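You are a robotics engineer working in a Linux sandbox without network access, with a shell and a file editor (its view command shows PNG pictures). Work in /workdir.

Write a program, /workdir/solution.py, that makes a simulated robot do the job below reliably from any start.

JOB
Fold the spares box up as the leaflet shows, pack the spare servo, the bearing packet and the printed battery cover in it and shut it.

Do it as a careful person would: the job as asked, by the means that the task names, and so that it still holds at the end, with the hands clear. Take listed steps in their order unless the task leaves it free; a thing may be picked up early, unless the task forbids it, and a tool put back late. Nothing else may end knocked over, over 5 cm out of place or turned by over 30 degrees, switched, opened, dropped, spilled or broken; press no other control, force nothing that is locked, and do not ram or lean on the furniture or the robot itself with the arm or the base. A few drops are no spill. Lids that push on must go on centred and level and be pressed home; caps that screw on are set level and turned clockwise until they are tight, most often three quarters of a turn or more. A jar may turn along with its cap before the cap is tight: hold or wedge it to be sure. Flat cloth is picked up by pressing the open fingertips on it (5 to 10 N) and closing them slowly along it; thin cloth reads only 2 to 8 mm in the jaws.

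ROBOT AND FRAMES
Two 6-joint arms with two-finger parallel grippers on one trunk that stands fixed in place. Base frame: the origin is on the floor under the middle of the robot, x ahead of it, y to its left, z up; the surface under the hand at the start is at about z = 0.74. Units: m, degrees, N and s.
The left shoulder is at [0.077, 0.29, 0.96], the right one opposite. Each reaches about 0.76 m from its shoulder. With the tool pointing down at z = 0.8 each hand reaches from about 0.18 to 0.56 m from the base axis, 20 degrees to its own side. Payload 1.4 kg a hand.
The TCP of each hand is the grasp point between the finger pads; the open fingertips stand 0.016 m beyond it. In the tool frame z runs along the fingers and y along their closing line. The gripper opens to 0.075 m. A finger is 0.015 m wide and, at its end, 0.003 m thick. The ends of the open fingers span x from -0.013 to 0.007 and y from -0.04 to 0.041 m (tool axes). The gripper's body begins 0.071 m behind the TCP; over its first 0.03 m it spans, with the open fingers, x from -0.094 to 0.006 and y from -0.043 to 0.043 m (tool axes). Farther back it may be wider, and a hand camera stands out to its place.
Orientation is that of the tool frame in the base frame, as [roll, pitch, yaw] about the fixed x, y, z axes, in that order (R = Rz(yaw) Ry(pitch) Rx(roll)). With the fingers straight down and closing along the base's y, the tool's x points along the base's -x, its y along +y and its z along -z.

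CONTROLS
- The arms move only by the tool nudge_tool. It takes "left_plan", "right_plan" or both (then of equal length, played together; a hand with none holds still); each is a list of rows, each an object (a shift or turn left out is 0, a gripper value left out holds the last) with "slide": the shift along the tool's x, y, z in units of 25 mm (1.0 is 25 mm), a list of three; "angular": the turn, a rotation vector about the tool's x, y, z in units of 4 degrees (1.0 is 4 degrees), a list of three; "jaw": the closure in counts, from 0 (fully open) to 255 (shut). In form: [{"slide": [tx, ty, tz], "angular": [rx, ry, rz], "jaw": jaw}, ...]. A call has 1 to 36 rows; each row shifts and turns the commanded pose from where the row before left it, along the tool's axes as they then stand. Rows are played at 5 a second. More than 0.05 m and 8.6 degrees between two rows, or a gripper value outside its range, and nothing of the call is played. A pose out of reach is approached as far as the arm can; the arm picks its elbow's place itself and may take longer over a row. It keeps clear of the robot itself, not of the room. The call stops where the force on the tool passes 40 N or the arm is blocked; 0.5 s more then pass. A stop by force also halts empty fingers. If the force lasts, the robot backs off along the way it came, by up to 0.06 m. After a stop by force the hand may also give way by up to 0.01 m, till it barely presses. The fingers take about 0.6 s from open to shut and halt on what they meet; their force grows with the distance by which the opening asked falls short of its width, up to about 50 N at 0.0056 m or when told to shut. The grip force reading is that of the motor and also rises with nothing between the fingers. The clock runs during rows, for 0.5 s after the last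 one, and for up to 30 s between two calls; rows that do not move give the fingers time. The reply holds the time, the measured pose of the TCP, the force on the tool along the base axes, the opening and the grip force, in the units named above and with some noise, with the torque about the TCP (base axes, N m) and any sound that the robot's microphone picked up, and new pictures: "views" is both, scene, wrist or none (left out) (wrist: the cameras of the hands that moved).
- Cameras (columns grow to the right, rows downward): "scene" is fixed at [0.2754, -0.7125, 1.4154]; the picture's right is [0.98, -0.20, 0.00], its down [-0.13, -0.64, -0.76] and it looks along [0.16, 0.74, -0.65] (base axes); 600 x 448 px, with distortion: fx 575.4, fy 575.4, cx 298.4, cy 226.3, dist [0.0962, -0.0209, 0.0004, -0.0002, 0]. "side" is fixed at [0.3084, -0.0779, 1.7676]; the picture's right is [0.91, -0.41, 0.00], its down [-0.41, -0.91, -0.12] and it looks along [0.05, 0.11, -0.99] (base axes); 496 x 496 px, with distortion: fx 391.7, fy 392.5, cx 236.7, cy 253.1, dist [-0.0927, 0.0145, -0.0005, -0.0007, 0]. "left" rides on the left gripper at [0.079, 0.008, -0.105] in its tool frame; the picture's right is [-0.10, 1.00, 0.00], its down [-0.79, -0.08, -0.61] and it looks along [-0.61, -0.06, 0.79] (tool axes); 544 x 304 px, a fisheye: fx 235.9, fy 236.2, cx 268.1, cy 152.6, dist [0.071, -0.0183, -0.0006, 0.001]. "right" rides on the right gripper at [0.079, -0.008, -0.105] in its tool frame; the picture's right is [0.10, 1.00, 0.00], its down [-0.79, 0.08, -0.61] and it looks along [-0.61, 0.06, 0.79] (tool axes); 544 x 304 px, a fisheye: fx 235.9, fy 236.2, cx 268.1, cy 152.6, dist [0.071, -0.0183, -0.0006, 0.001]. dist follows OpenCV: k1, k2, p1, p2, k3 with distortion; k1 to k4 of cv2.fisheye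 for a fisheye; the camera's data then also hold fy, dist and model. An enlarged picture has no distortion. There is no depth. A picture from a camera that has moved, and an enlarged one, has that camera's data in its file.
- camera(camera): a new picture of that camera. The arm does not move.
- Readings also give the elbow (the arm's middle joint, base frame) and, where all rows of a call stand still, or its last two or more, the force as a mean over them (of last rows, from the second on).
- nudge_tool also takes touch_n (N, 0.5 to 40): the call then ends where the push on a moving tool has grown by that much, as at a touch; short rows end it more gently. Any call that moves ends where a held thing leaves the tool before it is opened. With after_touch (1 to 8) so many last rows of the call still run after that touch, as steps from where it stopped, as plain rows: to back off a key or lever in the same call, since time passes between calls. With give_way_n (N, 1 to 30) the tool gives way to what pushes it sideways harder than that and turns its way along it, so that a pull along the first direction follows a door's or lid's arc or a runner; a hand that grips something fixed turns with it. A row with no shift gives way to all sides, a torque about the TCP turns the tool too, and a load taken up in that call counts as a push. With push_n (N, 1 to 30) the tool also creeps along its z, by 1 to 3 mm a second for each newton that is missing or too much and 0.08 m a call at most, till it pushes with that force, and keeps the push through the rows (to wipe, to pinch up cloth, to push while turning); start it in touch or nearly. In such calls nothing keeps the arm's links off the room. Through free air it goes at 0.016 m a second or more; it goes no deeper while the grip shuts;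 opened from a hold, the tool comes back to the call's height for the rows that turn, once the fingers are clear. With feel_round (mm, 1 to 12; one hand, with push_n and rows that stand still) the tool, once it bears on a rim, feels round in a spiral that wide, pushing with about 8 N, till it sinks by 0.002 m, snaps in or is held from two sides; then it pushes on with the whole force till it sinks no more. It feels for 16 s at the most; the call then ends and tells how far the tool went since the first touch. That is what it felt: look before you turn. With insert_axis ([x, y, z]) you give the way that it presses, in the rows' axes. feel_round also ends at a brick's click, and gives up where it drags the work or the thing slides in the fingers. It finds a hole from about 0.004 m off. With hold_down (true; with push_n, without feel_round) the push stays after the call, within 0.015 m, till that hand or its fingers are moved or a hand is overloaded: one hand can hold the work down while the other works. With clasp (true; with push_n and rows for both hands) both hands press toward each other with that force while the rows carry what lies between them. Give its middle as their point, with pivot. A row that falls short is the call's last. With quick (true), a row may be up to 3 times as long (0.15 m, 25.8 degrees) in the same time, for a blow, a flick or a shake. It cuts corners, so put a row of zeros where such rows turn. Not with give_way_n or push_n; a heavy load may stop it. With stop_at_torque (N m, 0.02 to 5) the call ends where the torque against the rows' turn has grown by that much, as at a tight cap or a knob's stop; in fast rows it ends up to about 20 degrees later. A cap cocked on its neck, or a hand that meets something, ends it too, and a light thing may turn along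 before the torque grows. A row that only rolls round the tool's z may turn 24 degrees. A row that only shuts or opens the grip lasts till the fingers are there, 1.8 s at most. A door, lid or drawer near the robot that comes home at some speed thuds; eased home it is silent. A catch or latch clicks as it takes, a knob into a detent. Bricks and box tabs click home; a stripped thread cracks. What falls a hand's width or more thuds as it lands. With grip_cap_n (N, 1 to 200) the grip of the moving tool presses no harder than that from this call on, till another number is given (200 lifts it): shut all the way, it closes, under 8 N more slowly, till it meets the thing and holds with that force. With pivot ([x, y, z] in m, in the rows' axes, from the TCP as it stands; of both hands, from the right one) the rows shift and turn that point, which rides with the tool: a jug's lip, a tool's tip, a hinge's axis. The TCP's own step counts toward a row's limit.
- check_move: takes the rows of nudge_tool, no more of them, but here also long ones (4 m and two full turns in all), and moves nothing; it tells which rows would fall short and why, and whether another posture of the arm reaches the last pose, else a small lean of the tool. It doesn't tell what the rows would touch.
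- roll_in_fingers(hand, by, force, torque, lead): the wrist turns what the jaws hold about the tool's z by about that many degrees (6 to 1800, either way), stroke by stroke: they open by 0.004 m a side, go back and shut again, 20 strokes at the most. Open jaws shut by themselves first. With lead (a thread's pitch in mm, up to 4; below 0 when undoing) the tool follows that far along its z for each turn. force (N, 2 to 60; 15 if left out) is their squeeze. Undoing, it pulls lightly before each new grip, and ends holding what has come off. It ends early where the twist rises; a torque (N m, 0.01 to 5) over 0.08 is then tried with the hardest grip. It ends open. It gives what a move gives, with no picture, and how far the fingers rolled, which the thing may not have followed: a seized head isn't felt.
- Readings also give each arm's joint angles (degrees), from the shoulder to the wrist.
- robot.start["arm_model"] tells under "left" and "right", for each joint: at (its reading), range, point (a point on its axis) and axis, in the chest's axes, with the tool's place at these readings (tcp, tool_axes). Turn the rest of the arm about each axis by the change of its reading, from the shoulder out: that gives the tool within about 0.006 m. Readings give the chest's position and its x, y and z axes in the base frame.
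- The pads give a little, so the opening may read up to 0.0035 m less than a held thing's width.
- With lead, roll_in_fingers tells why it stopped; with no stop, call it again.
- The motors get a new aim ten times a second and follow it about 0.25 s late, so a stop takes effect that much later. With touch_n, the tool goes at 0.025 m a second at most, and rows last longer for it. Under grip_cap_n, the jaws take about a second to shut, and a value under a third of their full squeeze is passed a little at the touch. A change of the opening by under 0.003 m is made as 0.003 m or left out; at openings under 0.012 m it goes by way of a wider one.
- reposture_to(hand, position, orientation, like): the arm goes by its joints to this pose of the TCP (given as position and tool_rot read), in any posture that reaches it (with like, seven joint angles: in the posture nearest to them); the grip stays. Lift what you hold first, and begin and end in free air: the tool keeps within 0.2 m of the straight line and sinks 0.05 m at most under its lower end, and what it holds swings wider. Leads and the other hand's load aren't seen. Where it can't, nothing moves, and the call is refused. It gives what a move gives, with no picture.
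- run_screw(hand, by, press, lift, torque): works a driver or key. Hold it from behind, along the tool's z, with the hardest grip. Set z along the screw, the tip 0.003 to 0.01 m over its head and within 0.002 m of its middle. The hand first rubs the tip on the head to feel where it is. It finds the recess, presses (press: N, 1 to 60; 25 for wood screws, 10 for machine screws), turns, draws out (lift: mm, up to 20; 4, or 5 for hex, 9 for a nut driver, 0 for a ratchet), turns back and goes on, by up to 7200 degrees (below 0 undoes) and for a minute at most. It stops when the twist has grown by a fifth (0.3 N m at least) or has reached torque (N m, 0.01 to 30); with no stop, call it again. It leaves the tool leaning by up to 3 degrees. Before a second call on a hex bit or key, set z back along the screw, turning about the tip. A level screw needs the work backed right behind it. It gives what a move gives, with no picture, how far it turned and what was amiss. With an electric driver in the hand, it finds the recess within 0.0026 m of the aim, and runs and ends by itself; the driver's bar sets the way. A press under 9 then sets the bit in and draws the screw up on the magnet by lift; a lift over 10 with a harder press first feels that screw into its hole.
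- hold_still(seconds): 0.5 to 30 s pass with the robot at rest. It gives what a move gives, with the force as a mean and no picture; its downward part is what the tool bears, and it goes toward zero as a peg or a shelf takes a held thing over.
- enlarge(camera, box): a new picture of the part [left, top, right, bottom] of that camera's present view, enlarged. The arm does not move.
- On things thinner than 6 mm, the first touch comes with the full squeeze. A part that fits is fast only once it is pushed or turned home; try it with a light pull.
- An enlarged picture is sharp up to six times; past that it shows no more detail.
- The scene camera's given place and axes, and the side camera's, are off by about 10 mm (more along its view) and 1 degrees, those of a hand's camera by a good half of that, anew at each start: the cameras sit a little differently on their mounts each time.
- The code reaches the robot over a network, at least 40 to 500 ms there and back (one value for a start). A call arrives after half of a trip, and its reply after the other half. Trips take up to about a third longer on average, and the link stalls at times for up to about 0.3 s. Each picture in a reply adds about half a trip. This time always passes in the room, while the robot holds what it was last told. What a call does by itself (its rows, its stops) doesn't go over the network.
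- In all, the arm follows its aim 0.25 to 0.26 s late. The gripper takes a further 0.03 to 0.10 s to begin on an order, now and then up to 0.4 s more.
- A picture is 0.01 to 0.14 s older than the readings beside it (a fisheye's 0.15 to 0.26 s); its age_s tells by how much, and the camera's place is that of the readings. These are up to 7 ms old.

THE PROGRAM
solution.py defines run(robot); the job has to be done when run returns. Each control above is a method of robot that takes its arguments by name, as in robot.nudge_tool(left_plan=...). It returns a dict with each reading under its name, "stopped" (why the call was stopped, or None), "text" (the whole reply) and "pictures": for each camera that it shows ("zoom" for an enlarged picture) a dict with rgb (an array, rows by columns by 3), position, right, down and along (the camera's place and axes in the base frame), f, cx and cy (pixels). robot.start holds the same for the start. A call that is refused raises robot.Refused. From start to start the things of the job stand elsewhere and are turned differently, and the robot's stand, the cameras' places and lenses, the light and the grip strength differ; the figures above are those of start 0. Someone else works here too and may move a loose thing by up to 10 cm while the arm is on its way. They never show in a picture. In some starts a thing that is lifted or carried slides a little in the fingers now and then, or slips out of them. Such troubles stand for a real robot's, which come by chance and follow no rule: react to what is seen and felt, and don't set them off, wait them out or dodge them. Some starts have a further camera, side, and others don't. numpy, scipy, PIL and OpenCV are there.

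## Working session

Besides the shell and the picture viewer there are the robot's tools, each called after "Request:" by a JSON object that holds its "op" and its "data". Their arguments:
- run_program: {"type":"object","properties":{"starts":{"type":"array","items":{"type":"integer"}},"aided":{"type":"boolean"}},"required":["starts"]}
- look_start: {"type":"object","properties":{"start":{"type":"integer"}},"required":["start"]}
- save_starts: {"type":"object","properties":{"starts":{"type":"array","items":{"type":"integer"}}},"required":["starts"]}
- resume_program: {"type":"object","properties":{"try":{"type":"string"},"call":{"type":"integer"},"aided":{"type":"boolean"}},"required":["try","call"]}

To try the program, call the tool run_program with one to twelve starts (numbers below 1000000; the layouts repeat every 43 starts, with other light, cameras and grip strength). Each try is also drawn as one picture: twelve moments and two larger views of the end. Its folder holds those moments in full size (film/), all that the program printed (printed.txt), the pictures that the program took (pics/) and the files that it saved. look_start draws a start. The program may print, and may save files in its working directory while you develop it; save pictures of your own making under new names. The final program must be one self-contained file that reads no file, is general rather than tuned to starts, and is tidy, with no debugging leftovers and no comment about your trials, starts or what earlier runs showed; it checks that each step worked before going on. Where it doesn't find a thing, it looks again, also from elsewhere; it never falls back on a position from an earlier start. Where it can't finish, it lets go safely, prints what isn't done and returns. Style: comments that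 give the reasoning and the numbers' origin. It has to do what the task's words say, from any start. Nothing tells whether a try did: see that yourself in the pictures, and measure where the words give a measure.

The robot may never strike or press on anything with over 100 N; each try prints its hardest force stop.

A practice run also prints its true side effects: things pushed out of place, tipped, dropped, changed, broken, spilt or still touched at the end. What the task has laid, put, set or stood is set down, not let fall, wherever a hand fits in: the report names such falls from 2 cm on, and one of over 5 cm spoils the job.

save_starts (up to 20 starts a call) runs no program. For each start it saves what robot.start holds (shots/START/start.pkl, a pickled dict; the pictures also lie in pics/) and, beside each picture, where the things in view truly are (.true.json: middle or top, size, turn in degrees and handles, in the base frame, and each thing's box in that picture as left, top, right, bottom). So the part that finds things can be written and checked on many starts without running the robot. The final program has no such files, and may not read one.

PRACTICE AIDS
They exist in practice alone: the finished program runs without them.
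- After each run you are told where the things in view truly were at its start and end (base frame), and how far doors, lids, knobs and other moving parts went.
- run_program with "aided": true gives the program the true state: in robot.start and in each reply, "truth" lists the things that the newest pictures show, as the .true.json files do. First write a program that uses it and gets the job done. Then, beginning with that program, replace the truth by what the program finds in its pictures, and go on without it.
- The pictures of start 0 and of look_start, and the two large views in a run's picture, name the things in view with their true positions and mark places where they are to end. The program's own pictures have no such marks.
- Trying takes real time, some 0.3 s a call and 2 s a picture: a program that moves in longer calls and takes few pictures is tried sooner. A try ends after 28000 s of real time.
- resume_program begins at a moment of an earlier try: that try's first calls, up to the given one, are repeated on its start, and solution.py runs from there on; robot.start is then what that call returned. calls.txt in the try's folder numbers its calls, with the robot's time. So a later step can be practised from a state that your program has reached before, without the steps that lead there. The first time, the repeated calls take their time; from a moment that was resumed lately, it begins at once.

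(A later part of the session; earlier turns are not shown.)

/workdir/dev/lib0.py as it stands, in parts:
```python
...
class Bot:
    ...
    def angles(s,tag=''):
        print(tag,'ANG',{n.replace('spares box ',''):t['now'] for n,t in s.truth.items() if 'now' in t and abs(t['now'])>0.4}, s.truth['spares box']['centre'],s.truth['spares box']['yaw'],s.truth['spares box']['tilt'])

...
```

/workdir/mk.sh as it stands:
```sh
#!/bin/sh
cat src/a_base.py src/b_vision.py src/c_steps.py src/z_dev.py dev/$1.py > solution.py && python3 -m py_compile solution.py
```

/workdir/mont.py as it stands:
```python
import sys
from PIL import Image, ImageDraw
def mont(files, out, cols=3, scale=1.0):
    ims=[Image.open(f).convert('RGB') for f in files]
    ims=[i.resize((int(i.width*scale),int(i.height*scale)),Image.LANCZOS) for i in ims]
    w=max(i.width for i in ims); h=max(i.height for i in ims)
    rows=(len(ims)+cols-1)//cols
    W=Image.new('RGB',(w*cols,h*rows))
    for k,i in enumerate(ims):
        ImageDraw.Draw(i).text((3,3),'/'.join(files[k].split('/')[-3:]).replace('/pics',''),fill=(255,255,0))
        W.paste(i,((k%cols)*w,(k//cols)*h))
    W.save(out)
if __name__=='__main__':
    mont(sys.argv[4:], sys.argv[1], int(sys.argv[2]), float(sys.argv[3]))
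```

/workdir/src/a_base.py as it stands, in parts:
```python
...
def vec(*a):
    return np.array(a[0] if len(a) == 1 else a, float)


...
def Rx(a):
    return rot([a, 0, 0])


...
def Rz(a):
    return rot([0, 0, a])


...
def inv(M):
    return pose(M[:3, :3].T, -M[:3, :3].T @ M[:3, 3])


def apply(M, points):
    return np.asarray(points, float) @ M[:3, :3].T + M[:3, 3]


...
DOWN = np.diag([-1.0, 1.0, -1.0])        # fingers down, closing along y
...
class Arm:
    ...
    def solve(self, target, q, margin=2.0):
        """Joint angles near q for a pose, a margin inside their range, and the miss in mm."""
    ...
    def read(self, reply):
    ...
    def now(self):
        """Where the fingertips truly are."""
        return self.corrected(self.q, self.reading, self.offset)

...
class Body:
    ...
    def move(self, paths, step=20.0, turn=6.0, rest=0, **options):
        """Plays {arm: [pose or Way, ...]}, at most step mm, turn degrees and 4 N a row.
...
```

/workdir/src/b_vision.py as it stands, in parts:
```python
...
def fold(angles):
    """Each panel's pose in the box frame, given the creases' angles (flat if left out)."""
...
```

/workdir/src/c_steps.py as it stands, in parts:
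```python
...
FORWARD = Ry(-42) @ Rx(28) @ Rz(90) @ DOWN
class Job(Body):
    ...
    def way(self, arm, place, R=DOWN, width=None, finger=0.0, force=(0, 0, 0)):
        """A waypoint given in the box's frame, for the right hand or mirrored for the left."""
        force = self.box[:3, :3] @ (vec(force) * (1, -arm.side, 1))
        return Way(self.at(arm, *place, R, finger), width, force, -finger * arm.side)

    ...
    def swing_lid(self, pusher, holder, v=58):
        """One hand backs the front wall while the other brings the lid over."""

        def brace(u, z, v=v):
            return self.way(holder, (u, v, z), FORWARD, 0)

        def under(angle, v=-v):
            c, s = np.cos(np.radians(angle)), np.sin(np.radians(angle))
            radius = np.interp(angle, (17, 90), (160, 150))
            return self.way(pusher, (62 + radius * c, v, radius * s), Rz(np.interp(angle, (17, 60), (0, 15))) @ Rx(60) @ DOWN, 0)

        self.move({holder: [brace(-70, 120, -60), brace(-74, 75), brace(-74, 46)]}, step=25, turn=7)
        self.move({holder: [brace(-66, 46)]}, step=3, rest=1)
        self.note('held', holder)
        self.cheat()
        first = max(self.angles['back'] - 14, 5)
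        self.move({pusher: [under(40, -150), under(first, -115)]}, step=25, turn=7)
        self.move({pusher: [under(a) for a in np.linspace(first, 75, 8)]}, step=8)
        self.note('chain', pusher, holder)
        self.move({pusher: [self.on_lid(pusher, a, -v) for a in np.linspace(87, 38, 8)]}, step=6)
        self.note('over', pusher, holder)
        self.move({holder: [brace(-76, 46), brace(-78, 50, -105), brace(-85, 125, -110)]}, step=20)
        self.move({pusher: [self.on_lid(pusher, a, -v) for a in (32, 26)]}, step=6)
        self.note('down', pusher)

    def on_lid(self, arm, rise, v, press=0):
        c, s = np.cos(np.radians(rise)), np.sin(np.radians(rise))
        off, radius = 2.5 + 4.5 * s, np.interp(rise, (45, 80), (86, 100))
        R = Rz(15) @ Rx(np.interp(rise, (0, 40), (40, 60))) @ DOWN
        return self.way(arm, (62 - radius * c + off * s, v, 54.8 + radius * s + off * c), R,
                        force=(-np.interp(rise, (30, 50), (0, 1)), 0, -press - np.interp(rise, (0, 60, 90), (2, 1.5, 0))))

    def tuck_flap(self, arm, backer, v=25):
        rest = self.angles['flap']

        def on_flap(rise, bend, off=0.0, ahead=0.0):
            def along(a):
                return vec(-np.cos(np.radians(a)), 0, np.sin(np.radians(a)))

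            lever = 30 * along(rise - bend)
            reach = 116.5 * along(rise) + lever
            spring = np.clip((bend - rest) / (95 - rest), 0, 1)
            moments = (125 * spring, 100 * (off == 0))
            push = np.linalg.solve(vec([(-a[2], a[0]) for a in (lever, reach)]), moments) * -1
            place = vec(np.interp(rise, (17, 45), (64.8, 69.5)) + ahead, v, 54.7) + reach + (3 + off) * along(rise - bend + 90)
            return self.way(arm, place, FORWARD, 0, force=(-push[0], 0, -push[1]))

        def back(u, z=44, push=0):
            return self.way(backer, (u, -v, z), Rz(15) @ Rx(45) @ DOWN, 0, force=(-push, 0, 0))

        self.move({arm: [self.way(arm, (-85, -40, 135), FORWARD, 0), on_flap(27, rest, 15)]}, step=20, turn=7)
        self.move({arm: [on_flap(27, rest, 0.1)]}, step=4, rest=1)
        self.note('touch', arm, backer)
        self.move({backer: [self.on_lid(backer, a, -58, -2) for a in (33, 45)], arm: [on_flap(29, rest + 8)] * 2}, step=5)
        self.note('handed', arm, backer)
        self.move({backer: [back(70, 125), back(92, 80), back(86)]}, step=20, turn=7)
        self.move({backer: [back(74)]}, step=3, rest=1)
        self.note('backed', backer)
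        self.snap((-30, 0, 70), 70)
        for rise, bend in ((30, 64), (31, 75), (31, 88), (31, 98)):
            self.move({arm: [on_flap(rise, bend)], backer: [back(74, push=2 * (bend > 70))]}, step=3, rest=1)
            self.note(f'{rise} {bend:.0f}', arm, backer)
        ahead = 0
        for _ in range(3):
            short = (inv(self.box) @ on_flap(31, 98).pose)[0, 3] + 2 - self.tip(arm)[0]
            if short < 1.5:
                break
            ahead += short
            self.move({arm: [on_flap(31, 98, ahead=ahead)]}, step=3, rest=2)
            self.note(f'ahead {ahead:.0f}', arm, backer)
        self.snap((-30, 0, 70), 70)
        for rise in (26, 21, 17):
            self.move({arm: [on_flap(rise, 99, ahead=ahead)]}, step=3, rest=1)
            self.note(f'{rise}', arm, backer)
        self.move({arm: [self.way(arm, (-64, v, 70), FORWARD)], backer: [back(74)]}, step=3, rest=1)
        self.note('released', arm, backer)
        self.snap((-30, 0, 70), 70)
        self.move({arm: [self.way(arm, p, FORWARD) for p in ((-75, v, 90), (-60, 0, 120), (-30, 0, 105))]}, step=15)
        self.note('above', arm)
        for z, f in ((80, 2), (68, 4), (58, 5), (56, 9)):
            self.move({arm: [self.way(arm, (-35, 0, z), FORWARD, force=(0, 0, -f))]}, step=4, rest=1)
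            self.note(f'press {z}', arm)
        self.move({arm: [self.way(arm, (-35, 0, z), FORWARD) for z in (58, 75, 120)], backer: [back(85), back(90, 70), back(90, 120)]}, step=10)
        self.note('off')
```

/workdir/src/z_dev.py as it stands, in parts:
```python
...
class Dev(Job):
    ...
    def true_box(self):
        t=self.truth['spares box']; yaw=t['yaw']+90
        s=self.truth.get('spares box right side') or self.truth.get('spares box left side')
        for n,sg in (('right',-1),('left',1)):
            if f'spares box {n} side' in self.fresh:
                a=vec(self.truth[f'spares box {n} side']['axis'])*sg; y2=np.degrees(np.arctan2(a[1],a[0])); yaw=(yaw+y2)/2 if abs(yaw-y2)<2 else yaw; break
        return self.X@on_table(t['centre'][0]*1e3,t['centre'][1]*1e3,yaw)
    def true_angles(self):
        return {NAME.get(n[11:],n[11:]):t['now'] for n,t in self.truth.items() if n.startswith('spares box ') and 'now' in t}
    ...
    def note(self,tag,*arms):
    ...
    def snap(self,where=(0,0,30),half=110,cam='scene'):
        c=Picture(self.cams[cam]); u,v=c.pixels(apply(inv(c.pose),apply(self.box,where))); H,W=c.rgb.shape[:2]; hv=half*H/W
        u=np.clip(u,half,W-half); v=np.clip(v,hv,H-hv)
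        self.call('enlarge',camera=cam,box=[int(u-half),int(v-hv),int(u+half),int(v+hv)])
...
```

View /tmp/a.png

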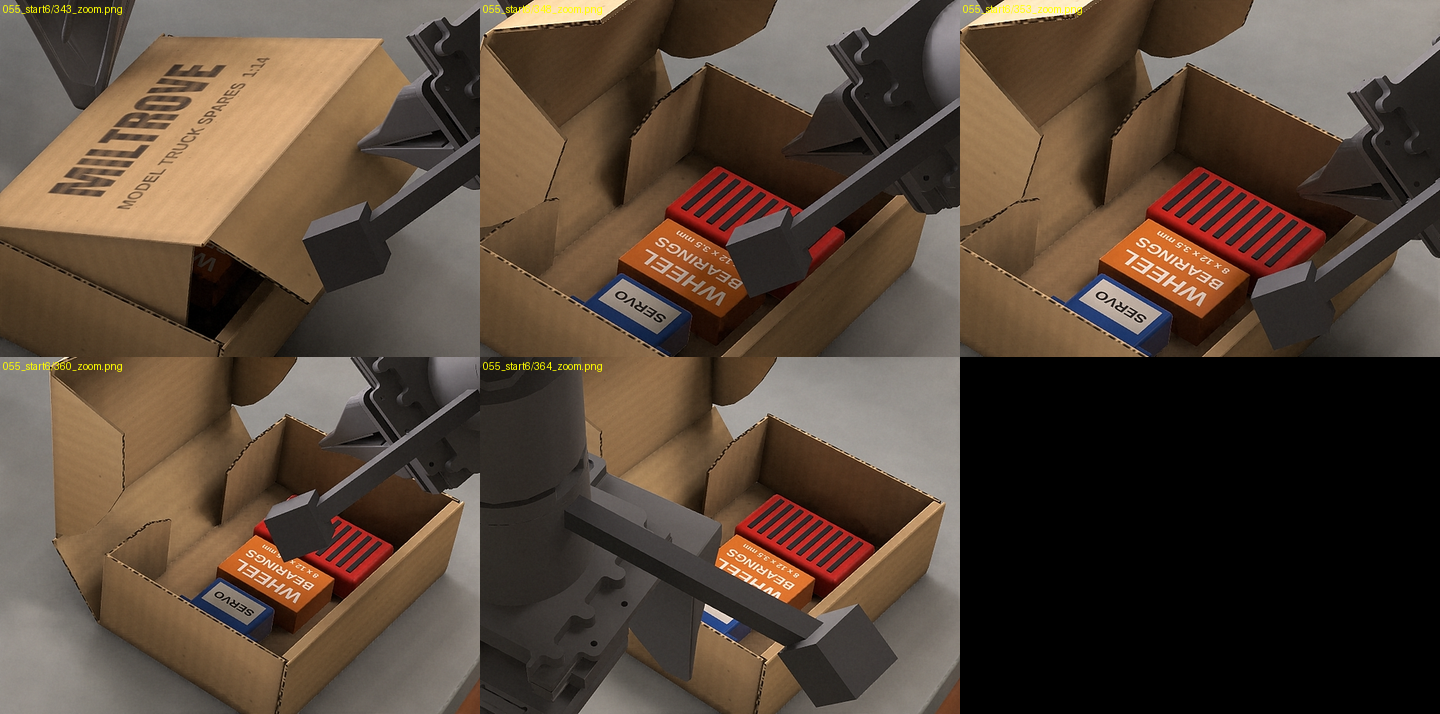

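```bash
cd /workdir; python3 - <<'E'
s=open('src/c_steps.py').read()
s=s.replace("""        self.move({pusher: [self.on_lid(pusher, a, -v) for a in (32, 26)]}, step=6)""","""        self.move({pusher: [self.on_lid(pusher, a, -v) for a in (34,)]}, step=6)""")
a=s.index("    def tuck_flap(")
s=s[:a]+'''    def tuck_flap(self, arm, backer, v=25):
        rest = self.angles['flap']

        def on_flap(rise, bend, off=0.0, ahead=0.0):
            def along(a):
                return vec(-np.cos(np.radians(a)), 0, np.sin(np.radians(a)))

            lever = 31 * along(rise - bend)
            reach = 116.5 * along(rise) + lever
            moments = (70 * np.clip((bend - rest) / (90 - rest), 0, 1), 40 * (off == 0))
            push = np.linalg.solve(vec([(-a[2], a[0]) for a in (lever, reach)]), moments)
            place = vec(63 + ahead, v, 54.8) + reach + (3 + off) * along(rise - bend + 90)
            return self.way(arm, place, FORWARD, 0, force=(push[0], 0, push[1]))

        def back(u, z=44, push=0):
            return self.way(backer, (u, -v, z), Rz(15) @ Rx(45) @ DOWN, 0, force=(-push, 0, 0))

        def tell(tag):
            t = self.true_angles()
            M = fold(t)['flap']
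            p = apply(inv(M), apply(inv(self.true_box()), arm.now[:3, 3]))
            self.note(f"{tag} r{p[0] - 232.5:.0f} off{-p[2]:.0f} end{apply(M, (279, 0, 0))[[0, 2]].round()}", arm, backer)
            return t['back'] < 80

        self.move({arm: [self.way(arm, (-85, -40, 145), FORWARD, 0), on_flap(31, rest, 15)]}, step=20, turn=7)
        self.move({arm: [on_flap(31, rest, 0.1)]}, step=4, rest=1)
        tell('touch')
        self.move({backer: [self.on_lid(backer, a, -58, -2) for a in (38, 48)], arm: [on_flap(31, rest + 8)] * 2}, step=5)
        tell('handed')
        self.move({backer: [back(70, 125), back(92, 80), back(86)]}, step=20, turn=7)
        self.move({backer: [back(73)]}, step=3, rest=1)
        tell('backed')
        for rise, bend in ((31, 64), (31, 75), (31, 85), (31, 92), (30, 98), (29, 103)):
            self.move({arm: [on_flap(rise, bend)], backer: [back(73, push=1 * (bend > 70))]}, step=3, rest=1)
            if tell(f'{rise} {bend:.0f}'): return
        self.snap((-30, 0, 70), 70)
        for rise in (26, 23, 20):
            self.move({arm: [on_flap(rise, 103)]}, step=3, rest=1)
            if tell(f'{rise}'): return
        self.move({arm: [self.way(arm, (-64, v, 70), FORWARD)], backer: [back(73)]}, step=3, rest=1)
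        if tell('released'): return
        self.snap((-30, 0, 70), 70)
        self.move({arm: [self.way(arm, p, FORWARD) for p in ((-75, v, 90), (-60, 0, 120), (-30, 0, 105))]}, step=15)
        if tell('above'): return
        for z, f in ((80, 1), (68, 2), (58, 3), (56, 7)):
            self.move({arm: [self.way(arm, (-35, 0, z), FORWARD, force=(0, 0, -f))]}, step=4, rest=1)
            tell(f'press {z}')
        self.move({arm: [self.way(arm, (-35, 0, z), FORWARD) for z in (58, 75, 120)], backer: [back(85), back(90, 70), back(90, 120)]}, step=10)
        self.note('off')
'''
open('src/c_steps.py','w').write(s)
E
./mk.sh x15
```

```text
(no output)
```

Request:
{"op": "resume_program", "data": {"try": "054_start6", "call": 268, "aided": true}}

```text
start 6: the program ran to its end; ended at 757 s after 29 calls; force stops 2, the hardest at 40 N; side effects: none; picture: runs/056_start6/film.png
truly, at the start (base frame, m): spares box middle [0.373, 0.037, 0.741], turned -91.0 degrees; spare servo middle [0.334, 0.242, 0.75], turned -49.0 degrees; spares box inside top [0.374, 0.037, 0.742], turned -91.0 degrees; bearing packet middle [0.511, 0.222, 0.749], turned 95.0 degrees; printed battery cover middle [0.392, -0.167, 0.749], turned 151.0 degrees; spares box right front ear middle [0.281, -0.074, 0.741], turned to -0.0 degrees (shut 90.0, open 0.0); spares box left side middle [0.375, 0.15, 0.741], turned to -0.0 degrees (shut 90.0, open 0.0); spares box left front ear middle [0.286, 0.152, 0.741], turned to -0.0 degrees (shut 90.0, open 0.0); spares box right side middle [0.37, -0.076, 0.741], turned to -0.0 degrees (shut 90.0, open 0.0); spares box front wall middle [0.284, 0.039, 0.741], turned to -0.0 degrees (shut 90.0, open 0.0); spares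 box wall top middle [0.254, 0.04, 0.741], turned to -0.0 degrees (shut 90.0, open 0.0); spares box inner wall middle [0.225, 0.04, 0.741], turned to -0.0 degrees (shut 90.0, open 0.0); spares box left back ear middle [0.464, 0.148, 0.741], turned to 0.0 degrees (shut 90.0, open 0.0); white tray middle [0.465, 0.405, 0.758], turned -90.0 degrees; spares box right back ear middle [0.459, -0.077, 0.741], turned to 0.0 degrees (shut 90.0, open 0.0); orange plug middle [0.345, -0.262, 0.746], turned -90.0 degrees
truly, at the end (base frame, m): spares box middle [0.356, 0.016, 0.741], turned -97.0 degrees; spare servo middle [0.364, 0.062, 0.752], turned -8.0 degrees; spares box inside top [0.357, 0.016, 0.742], turned -97.0 degrees; bearing packet middle [0.357, 0.016, 0.751], turned -8.0 degrees; printed battery cover middle [0.349, -0.029, 0.751], turned 83.0 degrees; orange plug middle [0.345, -0.262, 0.746], turned -90.0 degrees; yellow plug middle [0.3, -0.382, 0.746], turned -90.0 degrees; red plug middle [0.435, -0.262, 0.746], turned -90.0 degrees; blue plug middle [0.39, -0.382, 0.746], turned -90.0 degrees; spares box left side middle [0.367, 0.101, 0.768], turned to 91.1 degrees (shut 90.0, open 0.0); spares box right lid wing middle [0.432, -0.076, 0.844], turned to 93.9 degrees (shut 90.0, open 0.0); spares box left front ear middle [0.304, 0.079, 0.767], turned to 89.6 degrees (shut 90.0, open 0.0); spares box right side middle [0.345, -0.07, 0.768], turned to 89.2 degrees (shut 90.0, open 0.0); spares box left lid wing middle [0.453, 0.085, 0.844], turned to 93.1 degrees (shut 90.0, open 0.0); white tray middle [0.465, 0.405, 0.758], turned -90.0 degrees; spares box wall top middle [0.296, 0.024, 0.795], turned to 89.8 degrees (shut 90.0, open 0.0)
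truly, parts that move: spares box right front ear turns from 90 (shut) to 0 (open) degrees: -0 at the start, -0 to -0 on the way, -0 at the end; spares box left side turns from 90 (shut) to 0 (open) degrees: -0 at the start, -0 to 91.1 on the way, 91.1 at the end; spares box left front ear turns from 90 (shut) to 0 (open) degrees: -0 at the start, -0 to 89.6 on the way, 89.6 at the end; spares box right side turns from 90 (shut) to 0 (open) degrees: -0 at the start, -0 to 89.2 on the way, 89.2 at the end; spares box front wall turns from 90 (shut) to 0 (open) degrees: -0 at the start, -0 to 89.5 on the way, 89.5 at the end; spares box wall top turns from 90 (shut) to 0 (open) degrees: -0 at the start, -0 to 89.8 on the way, 89.8 at the end; spares box inner wall turns from 90 (shut) to 0 (open) degrees: -0 at the start, -0 to -0 on the way, -0 at the end; spares box left back ear turns from 90 (shut) to 0 (open) degrees: 0 at the start, 0 to 90 on the way, 90 at the end
```

```bash
cd /workdir && ./lg 230 | sed 's/ Lw?*=93//'; d=$(ls -d runs/* | tail -1); python3 mont.py /tmp/a.png 2 0.8 $(ls $d/pics/*zoom.png | tail -4)
```

```text
# runs/056_start6
272 resumed bk?=30 fl?=45 | dbox[0 0 0]
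274 held bk=30 fl?=45 | dbox[0 0 0.5] | L[-65.1 -61.2 47 ] lag[-1 4 -1 1 0 0] w0 g0 F[-1 1 1]
 NOTE 275 stopped in row 16 (right hand): the force on the tool passed its limit at 40 N (the readings are from after the stop); the commanded pose is now the measured one []
 NOTE 276 stopped in row 8 (right hand): the force on the tool passed its limit at 40 N (the readings are from after the stop); the commanded pose is now the measured one []
276 chain bk=30 fl=45 | dbox[ 1 0 0] | R[160.1 -79.3 10.3] lag[0 0 0 0 0 0] w8 g0 F[ 7 1 -1] | L[-66.1 -61.7 47.2] lag[0 0 0 0 0 0] w0 g0 F[0 1 0]
278 over bk=90 lid=55 fl=45 | dbox[-0.9 5 1.4] | R[ -3.2 -64.4 109.8] lag[ 0 1 2 1 1 0] w8 g0 F[ 2 0 1] | L[-65.9 -65.2 47.2] lag[ 0 0 0 0 0 0] w0 g0 F[ 0 0 0]
280 down bk=90 lid=58 fl=45 | dbox[-0.9 4 1.4] | R[ -6.2 -63.6 104.8] lag[-1 2 2 1 1 0] w8 g0 F[ 4 0 -1]
== checkpoint swung call 280 t=701.1
282 touch r29 off5 end[-83 98] bk=90 lid=59 fl=51 | dbox[0 0 0] | L[-68.5 -24.7 109.3] lag[ 1 0 1 -1 0 0] w0 g0 F[-1 0 2] | R[ -6.5 -63.6 104.7] lag[-1 2 2 1 1 0] w8 g0 F[ 2 -1 0]
283 handed r29 off5 end[-81 90] bk=90 lid=60 fl=58 | dbox[0 0 0] | L[-67.9 -24.5 103.2] lag[ 1 0 3 -1 0 0] w0 g0 F[0 0 1] | R[ 4.3 -57.7 126.8] lag[ 4 0 -3 0 0 0] w8 g0 F[-4 0 0]
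285 backed r28 off5 end[-81 90] bk=90 lid=61 fl=58 | dbox[0 0 0] | L[-67.8 -24.2 102.9] lag[ 1 -1 3 -1 0 0] w0 g0 F[-2 0 2] | R[ 73.4 -25.4 45.1] lag[0 0 -1 0 0 0] w0 g8 F[ 3 1 -2]
286 31 64 r28 off4 end[-77 84] bk=88 lid=64 fl=63 | dbox[0 0 0] | L[-64.6 -23.4 98.1] lag[ 0 -2 2 0 0 0] w0 g0 F[-1 -2 2] | R[ 73.4 -25.3 45.2] lag[0 0 -1 0 0 0] w0 g8 F[ 4 0 -1]
287 31 75 r26 off3 end[-73 76] bk=88 lid=65 fl=73 | dbox[-1 1 -0.3] | L[-60.7 -24.3 92 ] lag[ 1 -2 3 -1 0 0] w0 g0 F[-1 0 1] | R[ 73.4 -25.6 46 ] lag[ 1 0 -2 0 1 0] w0 g8 F[ 1 0 -1]
288 31 85 r26 off3 end[-67 71] bk=88 lid=65 fl=82 | dbox[-1 1 -0.3] | L[-57.2 -23.8 89.1] lag[ 1 -2 2 -1 0 0] w0 g0 F[-2 0 2] | R[ 73.4 -25.6 46 ] lag[ 1 0 -2 0 1 0] w0 g8 F[ 3 0 -1]
289 31 92 r26 off3 end[-62 65] bk=87 lid=66 fl=89 | dbox[ 0 1 -0.3] | L[-55.4 -23.1 85.1] lag[ 1 -3 4 -1 0 0] w0 g0 F[-2 2 2] | R[ 72.5 -25.6 46.1] lag[ 1 0 -2 0 1 0] w0 g8 F[ 2 0 -1]
290 30 98 r26 off3 end[-57 62] bk=87 lid=67 fl=96 | dbox[ 0 1 -0.3] | L[-53 -22.2 82.2] lag[ 1 -4 3 -1 0 0] w0 g0 F[-2 0 2] | R[ 72.6 -25.6 46.2] lag[ 0 0 -2 0 1 0] w0 g8 F[ 2 0 -1]
291 29 103 r38 off3 end[-50 70] bk=87 lid=62 fl=104 | dbox[ 0 1 -0.3] | L[-50 -22.9 79.4] lag[0 -3 3 -1 0 0] w0 g0 F[-2 1 2] | R[ 72.7 -25.5 46.2] lag[ 0 0 -2 0 1 0] w0 g8 F[ 2 -1 -2]
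293 26 r52 off-123 end[ 32 184] bk=60 lid=38 fl=57 | dbox[-21.9 6.3 -5.4] | L[-25.7 -31.6 74.5] lag[-1 -3 2 -1 0 0] w0 g0 F[0 0 1] | R[ 97.1 -22.7 46.3] lag[ 0 0 -2 0 1 0] w0 g7 F[ 1 -2 0]
295 parked bk?=60 lid?=38 fl?=57 | dbox[-33.9 6.4 -9.4]
297 end bk?=60 lid?=38 fl?=57 | dbox[-33.9 6.4 -9.4]
== checkpoint shut call 297 t=None
```

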